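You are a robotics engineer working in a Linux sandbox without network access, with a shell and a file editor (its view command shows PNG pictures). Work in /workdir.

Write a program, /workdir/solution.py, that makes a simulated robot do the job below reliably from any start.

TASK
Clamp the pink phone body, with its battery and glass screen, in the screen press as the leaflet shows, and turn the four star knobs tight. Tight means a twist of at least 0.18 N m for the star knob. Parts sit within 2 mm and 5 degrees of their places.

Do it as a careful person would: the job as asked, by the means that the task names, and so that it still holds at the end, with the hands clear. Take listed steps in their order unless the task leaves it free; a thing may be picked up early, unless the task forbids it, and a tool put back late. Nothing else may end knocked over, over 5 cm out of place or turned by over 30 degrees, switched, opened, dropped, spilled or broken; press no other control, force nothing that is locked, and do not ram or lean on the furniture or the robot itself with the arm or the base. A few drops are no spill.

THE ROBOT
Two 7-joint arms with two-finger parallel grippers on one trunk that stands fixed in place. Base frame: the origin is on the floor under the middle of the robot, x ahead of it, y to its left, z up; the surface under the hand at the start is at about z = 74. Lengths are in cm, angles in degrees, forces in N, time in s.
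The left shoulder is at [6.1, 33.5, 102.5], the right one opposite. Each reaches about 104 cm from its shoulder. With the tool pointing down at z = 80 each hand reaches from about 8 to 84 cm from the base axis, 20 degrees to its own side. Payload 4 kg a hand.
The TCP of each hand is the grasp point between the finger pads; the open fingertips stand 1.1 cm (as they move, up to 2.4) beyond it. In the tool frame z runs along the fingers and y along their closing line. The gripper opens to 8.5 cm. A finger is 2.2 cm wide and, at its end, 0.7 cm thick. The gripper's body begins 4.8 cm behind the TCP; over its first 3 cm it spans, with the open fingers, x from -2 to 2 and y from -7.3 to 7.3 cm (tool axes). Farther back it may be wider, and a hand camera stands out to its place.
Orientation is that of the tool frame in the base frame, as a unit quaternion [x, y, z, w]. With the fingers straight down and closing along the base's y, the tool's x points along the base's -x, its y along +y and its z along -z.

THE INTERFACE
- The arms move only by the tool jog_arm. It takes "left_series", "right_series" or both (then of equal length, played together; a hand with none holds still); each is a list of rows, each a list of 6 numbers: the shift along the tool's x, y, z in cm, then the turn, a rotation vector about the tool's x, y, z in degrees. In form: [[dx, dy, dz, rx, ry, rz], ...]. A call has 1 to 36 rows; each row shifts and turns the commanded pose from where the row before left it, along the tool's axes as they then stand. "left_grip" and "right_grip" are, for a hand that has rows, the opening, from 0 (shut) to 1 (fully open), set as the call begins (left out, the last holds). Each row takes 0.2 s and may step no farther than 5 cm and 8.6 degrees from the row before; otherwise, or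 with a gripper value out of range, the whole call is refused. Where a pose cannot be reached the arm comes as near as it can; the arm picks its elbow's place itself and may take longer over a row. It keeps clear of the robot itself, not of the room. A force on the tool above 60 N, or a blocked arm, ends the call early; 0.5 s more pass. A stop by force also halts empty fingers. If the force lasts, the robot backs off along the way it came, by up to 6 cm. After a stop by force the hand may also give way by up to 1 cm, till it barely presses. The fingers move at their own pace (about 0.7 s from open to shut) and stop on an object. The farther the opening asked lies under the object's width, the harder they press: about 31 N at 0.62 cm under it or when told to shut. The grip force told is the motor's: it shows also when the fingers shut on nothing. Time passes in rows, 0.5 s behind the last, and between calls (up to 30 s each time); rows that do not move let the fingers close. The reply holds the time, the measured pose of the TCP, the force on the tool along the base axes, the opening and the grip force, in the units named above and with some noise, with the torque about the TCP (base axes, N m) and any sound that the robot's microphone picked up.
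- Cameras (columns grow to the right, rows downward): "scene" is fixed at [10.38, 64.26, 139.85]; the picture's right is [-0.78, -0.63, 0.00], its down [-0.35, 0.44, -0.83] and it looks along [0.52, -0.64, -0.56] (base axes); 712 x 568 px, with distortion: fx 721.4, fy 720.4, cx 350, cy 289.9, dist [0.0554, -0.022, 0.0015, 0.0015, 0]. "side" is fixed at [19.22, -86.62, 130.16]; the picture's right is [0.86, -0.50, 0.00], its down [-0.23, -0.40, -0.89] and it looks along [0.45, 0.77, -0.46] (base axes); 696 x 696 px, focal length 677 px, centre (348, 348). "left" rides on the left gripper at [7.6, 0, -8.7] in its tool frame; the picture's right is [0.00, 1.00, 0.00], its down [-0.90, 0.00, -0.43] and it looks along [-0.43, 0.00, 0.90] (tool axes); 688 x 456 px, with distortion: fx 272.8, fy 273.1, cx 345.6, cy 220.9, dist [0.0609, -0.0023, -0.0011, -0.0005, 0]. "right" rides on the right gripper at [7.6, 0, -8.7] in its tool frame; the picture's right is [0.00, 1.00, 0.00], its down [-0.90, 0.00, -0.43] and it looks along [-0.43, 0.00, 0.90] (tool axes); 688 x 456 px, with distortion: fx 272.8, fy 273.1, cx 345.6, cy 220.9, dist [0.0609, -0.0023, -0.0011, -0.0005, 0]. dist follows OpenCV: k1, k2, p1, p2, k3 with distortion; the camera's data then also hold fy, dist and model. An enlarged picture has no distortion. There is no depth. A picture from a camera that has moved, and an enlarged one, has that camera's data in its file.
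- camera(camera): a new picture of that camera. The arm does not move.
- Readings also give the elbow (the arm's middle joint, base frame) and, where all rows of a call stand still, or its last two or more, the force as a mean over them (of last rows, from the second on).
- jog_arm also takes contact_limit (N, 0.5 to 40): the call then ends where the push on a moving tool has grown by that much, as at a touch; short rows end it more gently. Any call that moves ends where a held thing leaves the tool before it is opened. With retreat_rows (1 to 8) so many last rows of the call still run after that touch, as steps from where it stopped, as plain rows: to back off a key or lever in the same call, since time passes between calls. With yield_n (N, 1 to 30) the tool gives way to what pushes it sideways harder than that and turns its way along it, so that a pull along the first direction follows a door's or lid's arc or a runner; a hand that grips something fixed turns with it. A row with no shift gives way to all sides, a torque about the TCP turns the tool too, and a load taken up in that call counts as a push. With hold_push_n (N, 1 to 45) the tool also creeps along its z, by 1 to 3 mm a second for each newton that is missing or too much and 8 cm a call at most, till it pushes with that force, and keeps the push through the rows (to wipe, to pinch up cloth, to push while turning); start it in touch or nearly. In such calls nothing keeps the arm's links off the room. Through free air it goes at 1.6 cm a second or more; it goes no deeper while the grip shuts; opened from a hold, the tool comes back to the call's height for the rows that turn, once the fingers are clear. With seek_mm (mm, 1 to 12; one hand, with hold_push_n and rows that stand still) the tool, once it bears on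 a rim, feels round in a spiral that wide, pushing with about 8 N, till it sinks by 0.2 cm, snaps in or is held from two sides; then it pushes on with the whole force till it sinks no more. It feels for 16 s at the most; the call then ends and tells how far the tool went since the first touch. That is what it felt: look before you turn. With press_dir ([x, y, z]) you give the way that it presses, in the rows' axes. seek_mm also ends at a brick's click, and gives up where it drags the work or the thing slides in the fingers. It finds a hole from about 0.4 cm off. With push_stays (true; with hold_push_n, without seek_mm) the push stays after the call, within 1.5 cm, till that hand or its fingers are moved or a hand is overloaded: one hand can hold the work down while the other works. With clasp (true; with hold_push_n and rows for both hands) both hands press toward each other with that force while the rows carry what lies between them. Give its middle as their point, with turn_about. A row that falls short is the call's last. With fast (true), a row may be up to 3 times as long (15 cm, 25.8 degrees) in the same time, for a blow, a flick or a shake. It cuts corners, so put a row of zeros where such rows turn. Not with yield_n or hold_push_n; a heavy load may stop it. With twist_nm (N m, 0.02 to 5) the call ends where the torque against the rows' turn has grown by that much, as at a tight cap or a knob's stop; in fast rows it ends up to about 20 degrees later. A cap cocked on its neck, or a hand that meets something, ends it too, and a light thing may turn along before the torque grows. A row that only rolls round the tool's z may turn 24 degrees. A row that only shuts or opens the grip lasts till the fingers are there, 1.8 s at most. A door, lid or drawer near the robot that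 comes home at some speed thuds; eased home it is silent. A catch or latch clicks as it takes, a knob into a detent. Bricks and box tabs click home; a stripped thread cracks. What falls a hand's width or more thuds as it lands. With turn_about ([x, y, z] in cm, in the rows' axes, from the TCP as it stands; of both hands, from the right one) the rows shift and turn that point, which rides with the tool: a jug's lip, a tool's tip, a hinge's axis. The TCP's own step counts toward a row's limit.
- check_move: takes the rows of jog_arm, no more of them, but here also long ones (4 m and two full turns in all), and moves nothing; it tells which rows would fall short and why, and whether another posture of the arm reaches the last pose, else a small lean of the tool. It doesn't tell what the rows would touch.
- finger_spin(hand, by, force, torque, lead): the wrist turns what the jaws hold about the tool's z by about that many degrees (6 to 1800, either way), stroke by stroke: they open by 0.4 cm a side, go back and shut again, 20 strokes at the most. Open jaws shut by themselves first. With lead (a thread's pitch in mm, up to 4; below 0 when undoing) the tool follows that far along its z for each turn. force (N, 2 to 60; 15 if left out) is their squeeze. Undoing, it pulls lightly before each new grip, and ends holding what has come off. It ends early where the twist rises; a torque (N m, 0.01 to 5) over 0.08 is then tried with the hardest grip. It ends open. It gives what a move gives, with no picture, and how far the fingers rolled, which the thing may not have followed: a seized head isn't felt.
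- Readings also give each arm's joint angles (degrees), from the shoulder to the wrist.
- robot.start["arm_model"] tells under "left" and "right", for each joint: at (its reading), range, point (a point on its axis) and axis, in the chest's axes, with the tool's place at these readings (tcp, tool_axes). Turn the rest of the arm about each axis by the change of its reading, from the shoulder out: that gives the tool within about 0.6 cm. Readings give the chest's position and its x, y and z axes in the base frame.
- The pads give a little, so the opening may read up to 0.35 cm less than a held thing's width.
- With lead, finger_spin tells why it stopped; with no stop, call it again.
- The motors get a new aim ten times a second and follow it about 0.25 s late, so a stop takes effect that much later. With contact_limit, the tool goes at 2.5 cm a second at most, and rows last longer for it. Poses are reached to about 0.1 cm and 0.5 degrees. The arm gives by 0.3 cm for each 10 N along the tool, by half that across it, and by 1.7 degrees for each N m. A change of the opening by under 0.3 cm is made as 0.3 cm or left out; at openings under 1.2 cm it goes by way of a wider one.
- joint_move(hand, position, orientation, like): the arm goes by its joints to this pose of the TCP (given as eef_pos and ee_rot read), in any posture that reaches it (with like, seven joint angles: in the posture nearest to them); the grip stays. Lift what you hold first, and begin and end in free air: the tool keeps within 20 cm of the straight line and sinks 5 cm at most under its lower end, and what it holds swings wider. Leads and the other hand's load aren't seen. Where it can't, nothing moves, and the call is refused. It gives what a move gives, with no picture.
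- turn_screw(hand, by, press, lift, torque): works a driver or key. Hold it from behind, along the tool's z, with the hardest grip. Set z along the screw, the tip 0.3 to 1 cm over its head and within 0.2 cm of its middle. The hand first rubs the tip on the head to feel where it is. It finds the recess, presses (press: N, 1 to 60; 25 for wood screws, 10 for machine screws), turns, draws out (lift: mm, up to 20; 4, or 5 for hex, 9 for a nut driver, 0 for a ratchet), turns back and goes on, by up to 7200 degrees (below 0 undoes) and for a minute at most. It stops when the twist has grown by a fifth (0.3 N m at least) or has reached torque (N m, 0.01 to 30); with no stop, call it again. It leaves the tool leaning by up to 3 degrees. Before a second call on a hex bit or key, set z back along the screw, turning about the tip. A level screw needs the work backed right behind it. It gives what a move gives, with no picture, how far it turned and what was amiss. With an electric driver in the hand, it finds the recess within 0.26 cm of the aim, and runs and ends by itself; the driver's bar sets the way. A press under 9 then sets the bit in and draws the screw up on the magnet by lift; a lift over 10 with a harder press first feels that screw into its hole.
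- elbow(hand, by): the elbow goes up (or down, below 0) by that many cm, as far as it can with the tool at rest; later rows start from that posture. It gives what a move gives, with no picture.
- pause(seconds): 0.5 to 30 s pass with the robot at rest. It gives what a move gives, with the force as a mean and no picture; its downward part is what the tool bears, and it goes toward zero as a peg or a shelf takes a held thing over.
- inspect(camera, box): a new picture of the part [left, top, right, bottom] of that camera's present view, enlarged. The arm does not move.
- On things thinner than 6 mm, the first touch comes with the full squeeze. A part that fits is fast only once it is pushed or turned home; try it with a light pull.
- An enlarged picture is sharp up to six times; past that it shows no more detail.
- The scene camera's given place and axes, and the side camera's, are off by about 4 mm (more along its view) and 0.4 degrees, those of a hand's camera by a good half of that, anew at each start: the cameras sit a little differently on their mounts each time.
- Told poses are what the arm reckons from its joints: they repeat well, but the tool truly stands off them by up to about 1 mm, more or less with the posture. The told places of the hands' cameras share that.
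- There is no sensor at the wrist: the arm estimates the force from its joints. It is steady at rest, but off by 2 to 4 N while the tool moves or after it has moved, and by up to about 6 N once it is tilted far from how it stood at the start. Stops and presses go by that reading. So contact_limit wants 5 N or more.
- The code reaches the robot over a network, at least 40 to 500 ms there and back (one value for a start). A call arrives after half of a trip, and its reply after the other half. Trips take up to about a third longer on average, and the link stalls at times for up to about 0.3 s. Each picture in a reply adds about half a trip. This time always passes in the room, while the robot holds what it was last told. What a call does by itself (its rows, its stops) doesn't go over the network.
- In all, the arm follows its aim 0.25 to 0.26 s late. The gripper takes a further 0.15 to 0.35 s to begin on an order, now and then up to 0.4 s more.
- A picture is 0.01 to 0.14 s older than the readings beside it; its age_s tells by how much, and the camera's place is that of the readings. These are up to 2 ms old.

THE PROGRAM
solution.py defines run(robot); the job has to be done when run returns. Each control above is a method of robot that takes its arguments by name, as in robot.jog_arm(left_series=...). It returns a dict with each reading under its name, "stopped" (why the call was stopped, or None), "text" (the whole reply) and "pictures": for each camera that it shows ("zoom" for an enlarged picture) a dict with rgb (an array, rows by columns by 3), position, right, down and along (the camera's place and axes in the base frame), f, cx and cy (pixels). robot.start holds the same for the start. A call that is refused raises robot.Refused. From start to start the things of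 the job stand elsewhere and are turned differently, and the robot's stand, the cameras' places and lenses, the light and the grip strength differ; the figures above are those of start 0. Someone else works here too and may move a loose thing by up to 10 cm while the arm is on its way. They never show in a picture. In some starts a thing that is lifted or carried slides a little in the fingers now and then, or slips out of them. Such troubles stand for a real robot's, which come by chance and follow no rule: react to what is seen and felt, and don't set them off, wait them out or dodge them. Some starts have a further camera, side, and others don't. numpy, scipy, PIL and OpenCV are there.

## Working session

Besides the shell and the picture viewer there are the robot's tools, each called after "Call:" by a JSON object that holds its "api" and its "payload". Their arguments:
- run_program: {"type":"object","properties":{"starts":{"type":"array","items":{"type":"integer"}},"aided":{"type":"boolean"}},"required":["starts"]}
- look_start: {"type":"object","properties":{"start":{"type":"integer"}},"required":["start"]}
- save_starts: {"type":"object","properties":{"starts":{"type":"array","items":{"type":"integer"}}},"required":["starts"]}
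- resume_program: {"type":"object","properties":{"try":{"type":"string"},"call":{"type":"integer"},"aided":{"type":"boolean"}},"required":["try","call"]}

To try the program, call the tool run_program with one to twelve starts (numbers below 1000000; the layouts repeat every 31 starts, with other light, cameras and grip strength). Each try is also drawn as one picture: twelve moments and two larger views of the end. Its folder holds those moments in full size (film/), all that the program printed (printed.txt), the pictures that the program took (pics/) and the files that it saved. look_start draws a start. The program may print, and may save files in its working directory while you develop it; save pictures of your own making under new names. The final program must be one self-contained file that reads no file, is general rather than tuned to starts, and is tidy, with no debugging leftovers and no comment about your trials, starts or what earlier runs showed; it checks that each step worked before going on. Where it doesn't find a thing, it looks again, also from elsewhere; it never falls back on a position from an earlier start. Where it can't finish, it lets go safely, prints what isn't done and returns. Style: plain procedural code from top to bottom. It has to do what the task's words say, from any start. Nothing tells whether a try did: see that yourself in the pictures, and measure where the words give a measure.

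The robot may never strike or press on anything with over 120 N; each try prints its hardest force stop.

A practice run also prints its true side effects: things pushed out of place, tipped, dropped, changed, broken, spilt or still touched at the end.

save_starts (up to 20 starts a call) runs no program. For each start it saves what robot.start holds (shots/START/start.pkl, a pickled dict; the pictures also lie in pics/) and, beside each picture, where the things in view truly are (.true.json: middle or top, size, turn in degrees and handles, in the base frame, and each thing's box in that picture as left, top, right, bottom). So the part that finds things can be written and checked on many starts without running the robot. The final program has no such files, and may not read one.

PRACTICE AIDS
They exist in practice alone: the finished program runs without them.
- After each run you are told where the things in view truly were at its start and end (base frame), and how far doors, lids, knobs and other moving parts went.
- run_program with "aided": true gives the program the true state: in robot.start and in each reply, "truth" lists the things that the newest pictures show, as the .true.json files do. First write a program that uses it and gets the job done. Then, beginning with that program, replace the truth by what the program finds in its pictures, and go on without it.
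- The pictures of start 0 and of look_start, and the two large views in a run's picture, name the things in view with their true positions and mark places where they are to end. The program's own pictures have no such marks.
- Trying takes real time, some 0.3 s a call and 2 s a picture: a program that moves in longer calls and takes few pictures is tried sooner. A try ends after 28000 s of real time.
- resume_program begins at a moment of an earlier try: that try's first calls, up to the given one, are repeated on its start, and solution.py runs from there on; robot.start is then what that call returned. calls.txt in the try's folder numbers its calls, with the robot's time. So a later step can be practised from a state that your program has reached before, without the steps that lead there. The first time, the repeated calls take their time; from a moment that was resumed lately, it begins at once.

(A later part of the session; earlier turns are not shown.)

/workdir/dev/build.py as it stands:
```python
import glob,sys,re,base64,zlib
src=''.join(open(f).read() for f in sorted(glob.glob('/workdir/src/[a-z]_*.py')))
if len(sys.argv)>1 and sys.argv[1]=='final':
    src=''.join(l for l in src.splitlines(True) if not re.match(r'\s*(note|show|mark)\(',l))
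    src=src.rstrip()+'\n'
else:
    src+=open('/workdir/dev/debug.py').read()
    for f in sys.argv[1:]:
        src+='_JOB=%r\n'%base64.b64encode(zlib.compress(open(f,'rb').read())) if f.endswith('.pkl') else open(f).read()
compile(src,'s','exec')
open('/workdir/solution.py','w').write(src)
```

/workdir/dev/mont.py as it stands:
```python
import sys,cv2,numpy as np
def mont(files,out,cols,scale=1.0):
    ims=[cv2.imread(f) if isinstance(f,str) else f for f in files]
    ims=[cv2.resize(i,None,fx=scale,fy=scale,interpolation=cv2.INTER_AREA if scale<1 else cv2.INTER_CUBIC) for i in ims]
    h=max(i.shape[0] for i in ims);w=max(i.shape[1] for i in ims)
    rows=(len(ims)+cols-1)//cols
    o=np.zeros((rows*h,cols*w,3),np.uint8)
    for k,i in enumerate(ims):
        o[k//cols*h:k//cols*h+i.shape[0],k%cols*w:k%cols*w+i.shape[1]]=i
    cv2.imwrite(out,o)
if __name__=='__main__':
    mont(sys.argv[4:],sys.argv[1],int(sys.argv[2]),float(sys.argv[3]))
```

```bash
cd /workdir; cat src/d_vision.py; cat dev/core.py
```

```text
# ---------------------------------------------------------------- pictures

def make_shot(picture, correction=None):
    """A picture with its camera's pose and its colour gradients."""
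    told = np.eye(4)
    axes = np.array([picture["right"], picture["down"], picture["along"]], float).T
    told[:3, :3] = Rotation.from_matrix(axes).as_matrix()
    told[:3, 3] = picture["position"]
    rgb = cv2.GaussianBlur(np.asarray(picture["rgb"], np.float32), (0, 0), 1.0)
    rgb *= 130.0 / max(float(np.percentile(rgb[::4, ::4].max(2), 70)), 40.0)
    dist = picture.get("dist")
    return {"told": told, "pose": told if correction is None else told @ correction, "rgb": rgb,
            "gx": cv2.Sobel(rgb, cv2.CV_32F, 1, 0) / 8, "gy": cv2.Sobel(rgb, cv2.CV_32F, 0, 1) / 8,
            "f": np.array([picture["f"], picture.get("fy") or picture["f"]], float),
            "centre": np.array([picture["cx"], picture["cy"]], float) - 0.5,
            "dist": None if dist is None else np.array(dist, float),
            "size": np.array(rgb.shape[1::-1]), "cover": np.zeros((0, 3, 3))}


def project(shot, points):
    """Pixels and depths of points; what lies behind the camera falls outside the picture."""
    local = apply(inv(shot["pose"]), points)
    depth = local[..., 2]
    xy = local[..., :2] / np.maximum(depth, 0.05)[..., None]
    if shot["dist"] is not None:
        k1, k2, p1, p2, k3 = shot["dist"]
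        x, y = np.clip(xy[..., 0], -2, 2), np.clip(xy[..., 1], -2, 2)
        r = np.minimum(x * x + y * y, 3.0)
        xy = xy * (1 + k1 * r + k2 * r * r + k3 * r ** 3)[..., None] + np.stack(
            [2 * p1 * x * y + p2 * (r + 2 * x * x), p1 * (r + 2 * y * y) + 2 * p2 * x * y], -1)
    return xy * shot["f"] + shot["centre"], depth


def sample(image, pixels):
    pixels = np.asarray(pixels, np.float32)
    return cv2.remap(image, pixels[..., 0], pixels[..., 1], cv2.INTER_LINEAR)


def in_view(shot, points, margin=4):
    pixels, depth = project(shot, points)
    return (depth > 1) & (pixels > margin).all(-1) & (pixels < shot["size"] - 1 - margin).all(-1)


def hidden(eye, points, triangles):
    """Which points lie behind any of the triangles, seen from the eye."""
    a, b, c = (triangles[:, k] - eye for k in range(3))
    normal = np.cross(b - a, c - a)
    offset = (normal * a).sum(1)
    front = offset < -1e-9
    a, b, c, normal, offset = a[front], b[front], c[front], normal[front], offset[front]
    rays = points - eye
    rays = rays - 0.15 * unit(rays)
    behind = rays @ normal.T < offset
    for p, q in ((a, b), (b, c), (c, a)):
        behind &= rays @ np.cross(p, q).T <= 0
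    return behind.any(1)


def visible(shot, shape, pose, cover=None):
    """The edge points of a shape that the shot should show."""
    eye = apply(inv(pose), shot["pose"][:3, 3])
    toward = unit(eye - shape["point"])
    s1, s2 = (toward * shape["face1"]).sum(1), (toward * shape["face2"]).sum(1)
    keep = (s1 * s2 < 0) | (shape["marked"] & (s1 > 0.1) & (s2 > 0.1))
    shortened = shape["length"] * np.where(s1 == s2, np.interp(s1, (0.2, 0.5), (0.02, 1)), 1)
    seen = subset(dict(shape, length=shortened), keep & in_view(shot, apply(pose, shape["point"])))
    others = shot["cover"] if cover is None else np.concatenate([shot["cover"], cover])
    triangles = np.concatenate([shape["triangle"], apply(inv(pose), others)])
    return subset(seen, ~hidden(eye, seen["point"] + 0.05 * seen["outward"], triangles))


def outline_in(shot, seen, pose):
    """Pixels, outward normals and pixels per cm of the edge points."""
    pixels, depth = project(shot, apply(pose, seen["point"]))
    along = unit(project(shot, apply(pose, seen["point"] + 0.01 * seen["tangent"]))[0] - pixels)
    out = project(shot, apply(pose, seen["point"] + 0.01 * seen["outward"]))[0] - pixels
    normals = np.c_[along[:, 1], -along[:, 0]]
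    normals *= np.where((normals * out).sum(1) < 0, -1.0, 1.0)[:, None]
    return pixels, normals, shot["f"][0] / np.maximum(depth, 1.0)


def edge_strength(shot, pixels, normals, hues):
    """How much each of the pixels (points by trials) looks like that point's edge."""
    gx, gy = sample(shot["gx"], pixels), sample(shot["gy"], pixels)
    nx, ny = (normals[:, k, None, None].astype(np.float32) for k in (0, 1))
    across = -(gx * nx + gy * ny)
    size = norm(across)
    match = (across * hues[:, None].astype(np.float32)).sum(2)
    size = np.where(hues.any(1)[:, None], np.clip(2.5 * match, 0.12 * size, size), size)
    return np.maximum(size - norm(gx * ny - gy * nx), 0)


def find_edges(shot, seen, pose, reach):
    """For each edge point, the likeliest edge within reach of it in the picture."""
    pixels, normals, scale = outline_in(shot, seen, pose)
    span = max(reach * float(np.median(scale)), 2.0)
    steps = np.arange(-np.ceil(span) - 1, np.ceil(span) + 1.1)
    strength = edge_strength(shot, pixels[:, None] + steps[:, None] * normals[:, None], normals,
                             seen["hue"])
    before, middle, after = strength[:, :-2], strength[:, 1:-1], strength[:, 2:]
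    peaks = (middle >= before) & (middle > after) & (middle > 1.5)
    best = (peaks * np.sqrt(middle) * np.exp(-(steps[1:-1] / span) ** 2)).argmax(1)
    at = np.arange(len(best)), best
    bend = np.minimum(before[at] - 2 * middle[at] + after[at], -1e-6)
    offset = steps[best + 1] + np.clip(0.5 * (before[at] - after[at]) / bend, -0.5, 0.5)
    return {"shot": shot, "point": seen["point"], "normal": normals, "scale": scale,
            "found": pixels + offset[:, None] * normals, "length": seen["length"],
            "group": np.where((seen["face1"] == seen["face2"]).all(1), 2, abs(seen["tangent"][:, 0]) > 0.7),
            "trust": peaks[at] * np.minimum(middle[at] / 3.0, 1.0)}


def misfit(match, pose):
    """Distances in cm, across the line of sight, from the edge points to their edges."""
    pixels = project(match["shot"], apply(pose, match["point"]))[0]
    return ((pixels - match["found"]) * match["normal"]).sum(1) / match["scale"]


def agreement(match, pose, reach):
    reach = np.maximum(reach, 1.5 / match["scale"])
    return match["trust"] * np.maximum(1 - (misfit(match, pose) / reach) ** 2, 0) ** 2


def refine(shots, shape, pose, freedom, reach=0.25, cover=None, anchor=None):
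    """Fit a shape's edges to the shots. freedom: how far each of the six ways may stray.

    Gives the pose, the visible edges' length and the share of them that was found. "weakest" is the lowest
    such share among the short edges, the long edges and the markings; "ends" leaves the long edges out.
    """
    anchor = pose if anchor is None else anchor
    stiffness = np.diag(1 / np.maximum(np.array(freedom, float), 1e-4) ** 2)
    matches = []
    for stage, span in enumerate(np.geomspace(reach, 0.06, 5)):
        if stage in (0, 2):
            views = [(shot, visible(shot, shape, pose, cover)) for shot in shots]
        matches = [find_edges(shot, seen, pose, span) for shot, seen in views if len(seen["point"]) > 3]
        if not matches:
            return {"pose": pose, "share": 0.0, "ends": 0.0, "weakest": 0.0, "length": 0.0, "matches": []}
        for _ in range(3):
            weight = np.concatenate([agreement(m, pose, 1.2 * span) * m["length"] for m in matches])
            errors = np.array([np.concatenate([misfit(m, pose @ nudge(step)) for m in matches])
                               for step in np.vstack([np.zeros(6), 0.01 * np.eye(6)])])
            slopes = (errors[1:] - errors[0]) / 0.01
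            weighted = slopes * weight / 0.02 ** 2
            pose = pose @ nudge(np.linalg.solve(weighted @ slopes.T + stiffness,
                                                stiffness @ gap(pose, anchor) - weighted @ errors[0]))
    length = sum(np.bincount(m["group"], m["length"], 3) for m in matches)
    found = sum(np.bincount(m["group"], agreement(m, pose, 0.09) * m["length"], 3) for m in matches)
    return {"pose": pose, "matches": matches, "length": length.sum(), "share": found.sum() / length.sum(),
            "weakest": ((found + 0.5) / (length + 0.5)).min(), "ends": found[::2].sum() / (length[::2].sum() + 0.5)}


def quality(fit):
    return fit["share"] + fit["weakest"] / 2


def slide(shot, shape, pose, offsets, cover=None):
    """The best of the given shifts (base axes) of a pose, and how well it matches."""
    seen = visible(shot, shape, pose, cover)
    if len(seen["point"]) < 8:
        return 0.0, pose
    run_length = np.cumsum(seen["length"])
    seen = subset(seen, np.searchsorted(run_length, np.linspace(0, run_length[-1], 72)[1:-1]))
    normals = outline_in(shot, seen, pose)[1]
    pixels = project(shot, apply(pose, seen["point"])[:, None] + offsets)[0]
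    strength = edge_strength(shot, pixels, normals, seen["hue"])
    scores = (strength / (strength + 4.0)).mean(0)
    return float(scores.max()), shift(*offsets[scores.argmax()]) @ pose


def coarser(shot, point, step):
    """The shot with its edges widened to suit a search in steps of that size."""
    blur = 0.6 * step * shot["f"][0] / norm(point - shot["pose"][:3, 3])
    if blur < 1:
        return shot
    gain = float(np.hypot(blur, 1.4) / 1.4)
    return dict(shot, **{k: cv2.GaussianBlur(shot[k], (0, 0), blur) * gain for k in ("gx", "gy")})


def grid(reach, step):
    line = np.arange(-round(reach / step), round(reach / step) + 1) * step
    return np.array([[x, y, 0.0] for x in line for y in line])


def search(shot, shape, poses, reach, freedom, cover=None, step=0.15):
    """Fit a shape that stands about as one of the poses, and within reach of it on the level."""
    rough, offsets = coarser(shot, poses[0][:3, 3], step), grid(reach, step)
    trials = sorted((slide(rough, shape, pose, offsets, cover) for pose in poses), key=lambda trial: -trial[0])
    fits = [refine([shot], shape, start, freedom, wide * step, cover) for _, start in trials[:2] for wide in (1.6, 0.7)]
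    return max(fits, key=lambda fit: fit["share"])


def likeness(rgb, tone):
    """From 0 to 1, how well colours agree with a tone: a hue angle, "dark" or "grey"."""
    red, green, blue = np.moveaxis(np.log(np.maximum(rgb, 0) + 12), -1, 0)
    u, v = red - green, (red + green - 2 * blue) / np.sqrt(3)
    strength = np.hypot(u, v)
    if tone == "dark":
        return np.interp(strength, (0.35, 0.55), (1, 0)) * np.interp(rgb.max(-1), (70, 110), (1, 0.3))
    if tone == "grey":
        return np.interp(strength, (0.3, 0.45), (1, 0)) * np.interp(rgb.max(-1), (45, 70), (0, 1))
    return (np.interp(strength, (0.15, 0.35), (0, 1))
            * np.interp(abs(wrap(np.degrees(np.arctan2(v, u)) - tone)), (15, 27), (1, 0)))


def tone_share(shot, kind, pose, cover=None):
    """How much of the band just inside a part's outline has the part's colour."""
    seen = visible(shot, SKINS[kind], pose, cover)
    if len(seen["point"]) < 8:
        return 0.0
    pixels, normals, scale = outline_in(shot, seen, pose)
    inside = pixels - 0.25 * scale[:, None] * normals
    return float(likeness(sample(shot["rgb"], inside[None]), TONES[kind]).mean())


def top_view(shot, centre, reach):
    """The square round a point as seen from straight above: colours, and edges by their doubled angle."""
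    line = np.arange(-reach, reach, CELL)
    points = np.dstack(np.meshgrid(line, line, [0.0])) + centre
    pixels = project(shot, points)[0]
    free = np.ones(shot["rgb"].shape[:2], np.uint8)
    corners, depths = project(shot, shot["cover"])
    for triangle in corners[(depths > 1).all(1)]:
        cv2.fillConvexPoly(free, triangle.round().astype(np.int32), 0)
    valid = cv2.erode(in_view(shot, points) * sample(free, pixels), np.ones((3, 3)))
    rgb = cv2.GaussianBlur(sample(shot["rgb"], pixels), (0, 0), 0.6)
    gx, gy = cv2.Sobel(rgb, cv2.CV_32F, 1, 0) / 8, cv2.Sobel(rgb, cv2.CV_32F, 0, 1) / 8
    weight = valid / ((gx * gx + gy * gy).sum(2) + 16)
    return {"point": points, "valid": valid, "rgb": rgb,
            "cos": (gx * gx - gy * gy).sum(2) * weight, "sin": 2 * (gx * gy).sum(2) * weight}


def stamp(image, points, weights):
    """At each cell, the weighted sum of the image over the points set down round it."""
    half = int(abs(points[:, :2]).max() / CELL) + 3
    kernel = np.zeros((2 * half + 1, 2 * half + 1), np.float32)
    x, y = (points[:, :2] / CELL + half).round().astype(int).T
    np.add.at(kernel, (y, x), weights)
    return cv2.filter2D(image.astype(np.float32), -1, cv2.GaussianBlur(kernel, (3, 3), 0.6),
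                        borderType=cv2.BORDER_CONSTANT)


def proposals(shot, kind, centre, reach):
    """Likely poses of an upright part whose foot is as high as the centre, the best first."""
    skin = SKINS[kind]
    top = skin["point"][:, 2].max()
    rim = subset(skin, skin["point"][:, 2] > top - 0.01)
    view = top_view(shot, centre + (0, 0, top), reach)
    colour = likeness(view["rgb"], TONES[kind]) * view["valid"]
    lengthwise = (abs(rim["tangent"][:, 0]) > 0.7).astype(int)
    weights = rim["length"] / np.bincount(lengthwise, rim["length"])[lengthwise] / 2
    yaws = {"guide": range(0, 360, 15), "knob": range(0, 60, 20)}.get(kind, range(0, 180, 4))
    scores = []
    for yaw in yaws:
        stencil = moved(rim, turn(z=yaw))
        tx, ty = stencil["tangent"][:, :2].T
        outline = (stamp(view["cos"], stencil["point"], weights * (ty * ty - tx * tx))
                   + stamp(view["sin"], stencil["point"], weights * -2 * tx * ty))
        band = np.concatenate([stencil["point"][:, :2] + inset * np.c_[-ty, tx] for inset in (0.25, 0.5)])
        scores.append(outline * stamp(colour, band, np.tile(weights / 2, 2)))
    best, found = np.max(scores, 0), []
    while best.max() > 0.18 and len(found) < 8:
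        at = np.unravel_index(best.argmax(), best.shape)
        pose = shift(*view["point"][at][:2], centre[2]) @ turn(z=yaws[np.argmax([s[at] for s in scores])])
        found.append((float(best.max()), pose))
        best[(abs(apply(inv(pose), view["point"])) < abs(rim["point"]).max(0) + 1).all(2)] = 0
    return found


import glob,pickle,sys,time,json,os
sys.path.insert(0,'/workdir/dev')
from mont import mont
for _f in sorted(glob.glob('/workdir/src/[a-y]_*.py')): exec(compile(open(_f).read(),_f,'exec'))
np.set_printoptions(precision=3,suppress=True,linewidth=200)
def draw(fit,k=0,img=None,shot=None):
    if not fit['matches']: return np.clip(shot['rgb'][:,:,::-1]*1.2,0,255).astype(np.uint8).copy() if img is None else img
    m=fit['matches'][k]
    if img is None: img=np.clip(m['shot']['rgb'][:,:,::-1]*1.2,0,255).astype(np.uint8).copy()
    px=project(m['shot'],apply(fit['pose'],m['point']))[0];a=agreement(m,fit['pose'],.09)
    for p,w in zip(px,a): cv2.circle(img,(int(p[0]*16),int(p[1]*16)),16,(0,255,0) if w>.5 else (0,0,255),-1,cv2.LINE_AA,4)
    return img
def tool_of(r,h):
    T=np.eye(4);T[:3,:3]=Rotation.from_quat(r[h+'_ee_rot']).as_matrix();T[:3,3]=r[h+'_eef_pos'];return T
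def note(*a): print('  ',*[round(float(x),3) if isinstance(x,(float,np.floating)) else x for x in a])
def show(*a): pass
def load_shot(run,n,job,hand=None,width=8.5):
    calls=[int(l.split()[0]) for l in open(f'/workdir/runs/{run}/calls.txt') if l.split()[-1] in('camera','inspect')]
    fs=sorted((f for f in glob.glob(f'/workdir/runs/{run}/pics/*.json') if '/000_' not in f and 'true' not in f),key=lambda f:int(os.path.basename(f).split('_')[0]))
    f=fs[calls.index(n)];p=json.load(open(f));p['rgb']=cv2.imread(f[:-4]+'png')[:,:,::-1]
    hand=hand or f.split('_')[-1][:-5]
    sh=make_shot(p,job['correction'][hand]);sh['tool']=sh['told']@inv(job['mount'][hand]);sh['cover']=hand_cover(width,sh['tool']);return sh
def load_job(run): return pickle.load(open(f'/workdir/runs/{run}/job.pkl','rb'))
```

```bash
cd /workdir; dev/lg 021_start15 470 530 200; python dev/l3.py 021_start15:509 021_start15:515 021_start15:578
```

```text
[472] hover [0.04 -0.03 1.81 0.19 0 0.19] [0.8 -0.3 1.4]
[473] entered [0.04 0 1.21 0.19 0 0.19] 1.7 [0.2 -0.5 1.5]
[474] held bar [0.03 0 -0.07 -0.01 -0.43 -0.08] 0.88 0.7 1.0 1.8
[475] <jog_arm> stopped in row 11 force
[475] pushed 7 [0.03 0.02 0.09 -0.3 -0.3 0.15] [-0.3 0.1 3.3]
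[476] held bar [0.03 0 -0.04 0 -0.4 -0.03] 0.89 0.55 1.0 1.8
[478] pushed 14 [0.07 -0.01 0 -0.18 0.11 0.14] [0.2 1.1 4.1]
[479] held bar [0.02 0 -0.02 0 -0.36 -0.08] 0.89 0.54 1.0 1.8
[482] press [0.02 -0.02 0 0.01 -0.12 0.01] 0.72 0.71 111.47
[483] PLACED bar [0.05 0.02 0.17 -0.02 -1.34 0.02] 0.93 0.59 1.0
[483] PRESSING bar
[487] tamped 6 -0.24
[489] <jog_arm> stopped in row 3 held thing left the tool
[489] DETOUR [0.01 -0.01 0 -0.12 -0.09 0.08]
[494] <jog_arm> stopped in row 9 force
[494] tamped 6 0.21
[498] <jog_arm> stopped in row 5 force
[498] tamped 6 0.82
[501] press [-0.02 -0.02 0 0.09 -0.13 -0.] 0.73 0.72 117.22
[502] PLACED bar [0.01 0.05 0.01 0.04 0.04 1.52] 0.25 0.17 0.8
[515] not there bar [60.37 13.25 79.45]
[521] not there bar [60.58 6.63 79.32]
021_start15:509 bar  -> None 5
     [60.5 13.3 79. ] 14 0.60 0.38 [ 16. 107.  13.] [0.37 0.66 0.37]
     [60.6  6.9 78.9] 39 0.41 0.22 [ 14. 103.   8.] [0.41 0.43 0.17]
021_start15:515 bar  -> None 4
     [60.4 13.3 79. ] 15 0.66 0.36 [16. 95. 14.] [0.43 0.75 0.33]
     [60.5 12.9 79.2] 41 0.43 0.11 [ 16. 107.  13.] [0.27 0.5  0.07]
021_start15:578 bar  -> None 4
     [60.4 13.3 79. ] 16 0.65 0.35 [16. 94. 14.] [0.41 0.74 0.33]
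     [60.4 12.9 79.2] 41 0.45 0.11 [ 16. 107.  13.] [0.27 0.52 0.07]
```

View /workdir/view/a.png

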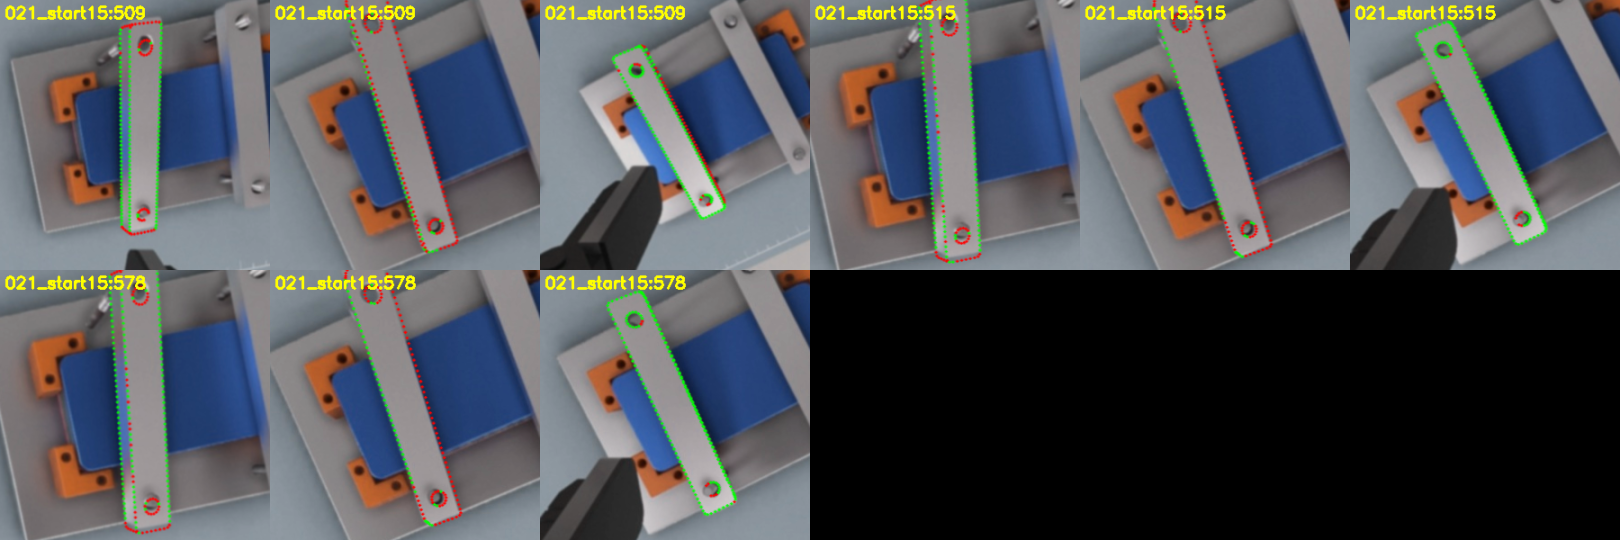

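```bash
cd /workdir; cat runs/022_start15/log.txt | cut -c1-200; python dev/build.py
```

```text
[8 19s] POSTURE left [-19.2, 13.5, -0.7, 102.9, 0.2, 63.7, 110.6]
[23 39s] calibrated left [ 0.35  0.07 -0.39  0.02 -0.2  -0.04] [-10.02  60.49  74.04  -0.21   0.09  -0.  ] [0.76 0.87 0.87 0.92 0.8  0.91]
[39 66s] calibrated right [ 0.15 -0.04  0.32  0.17  0.01  0.04] [-10.03  60.47  73.9   -0.31   0.    -0.09] [0.74 0.73 0.85 0.72 0.81 0.76]
```

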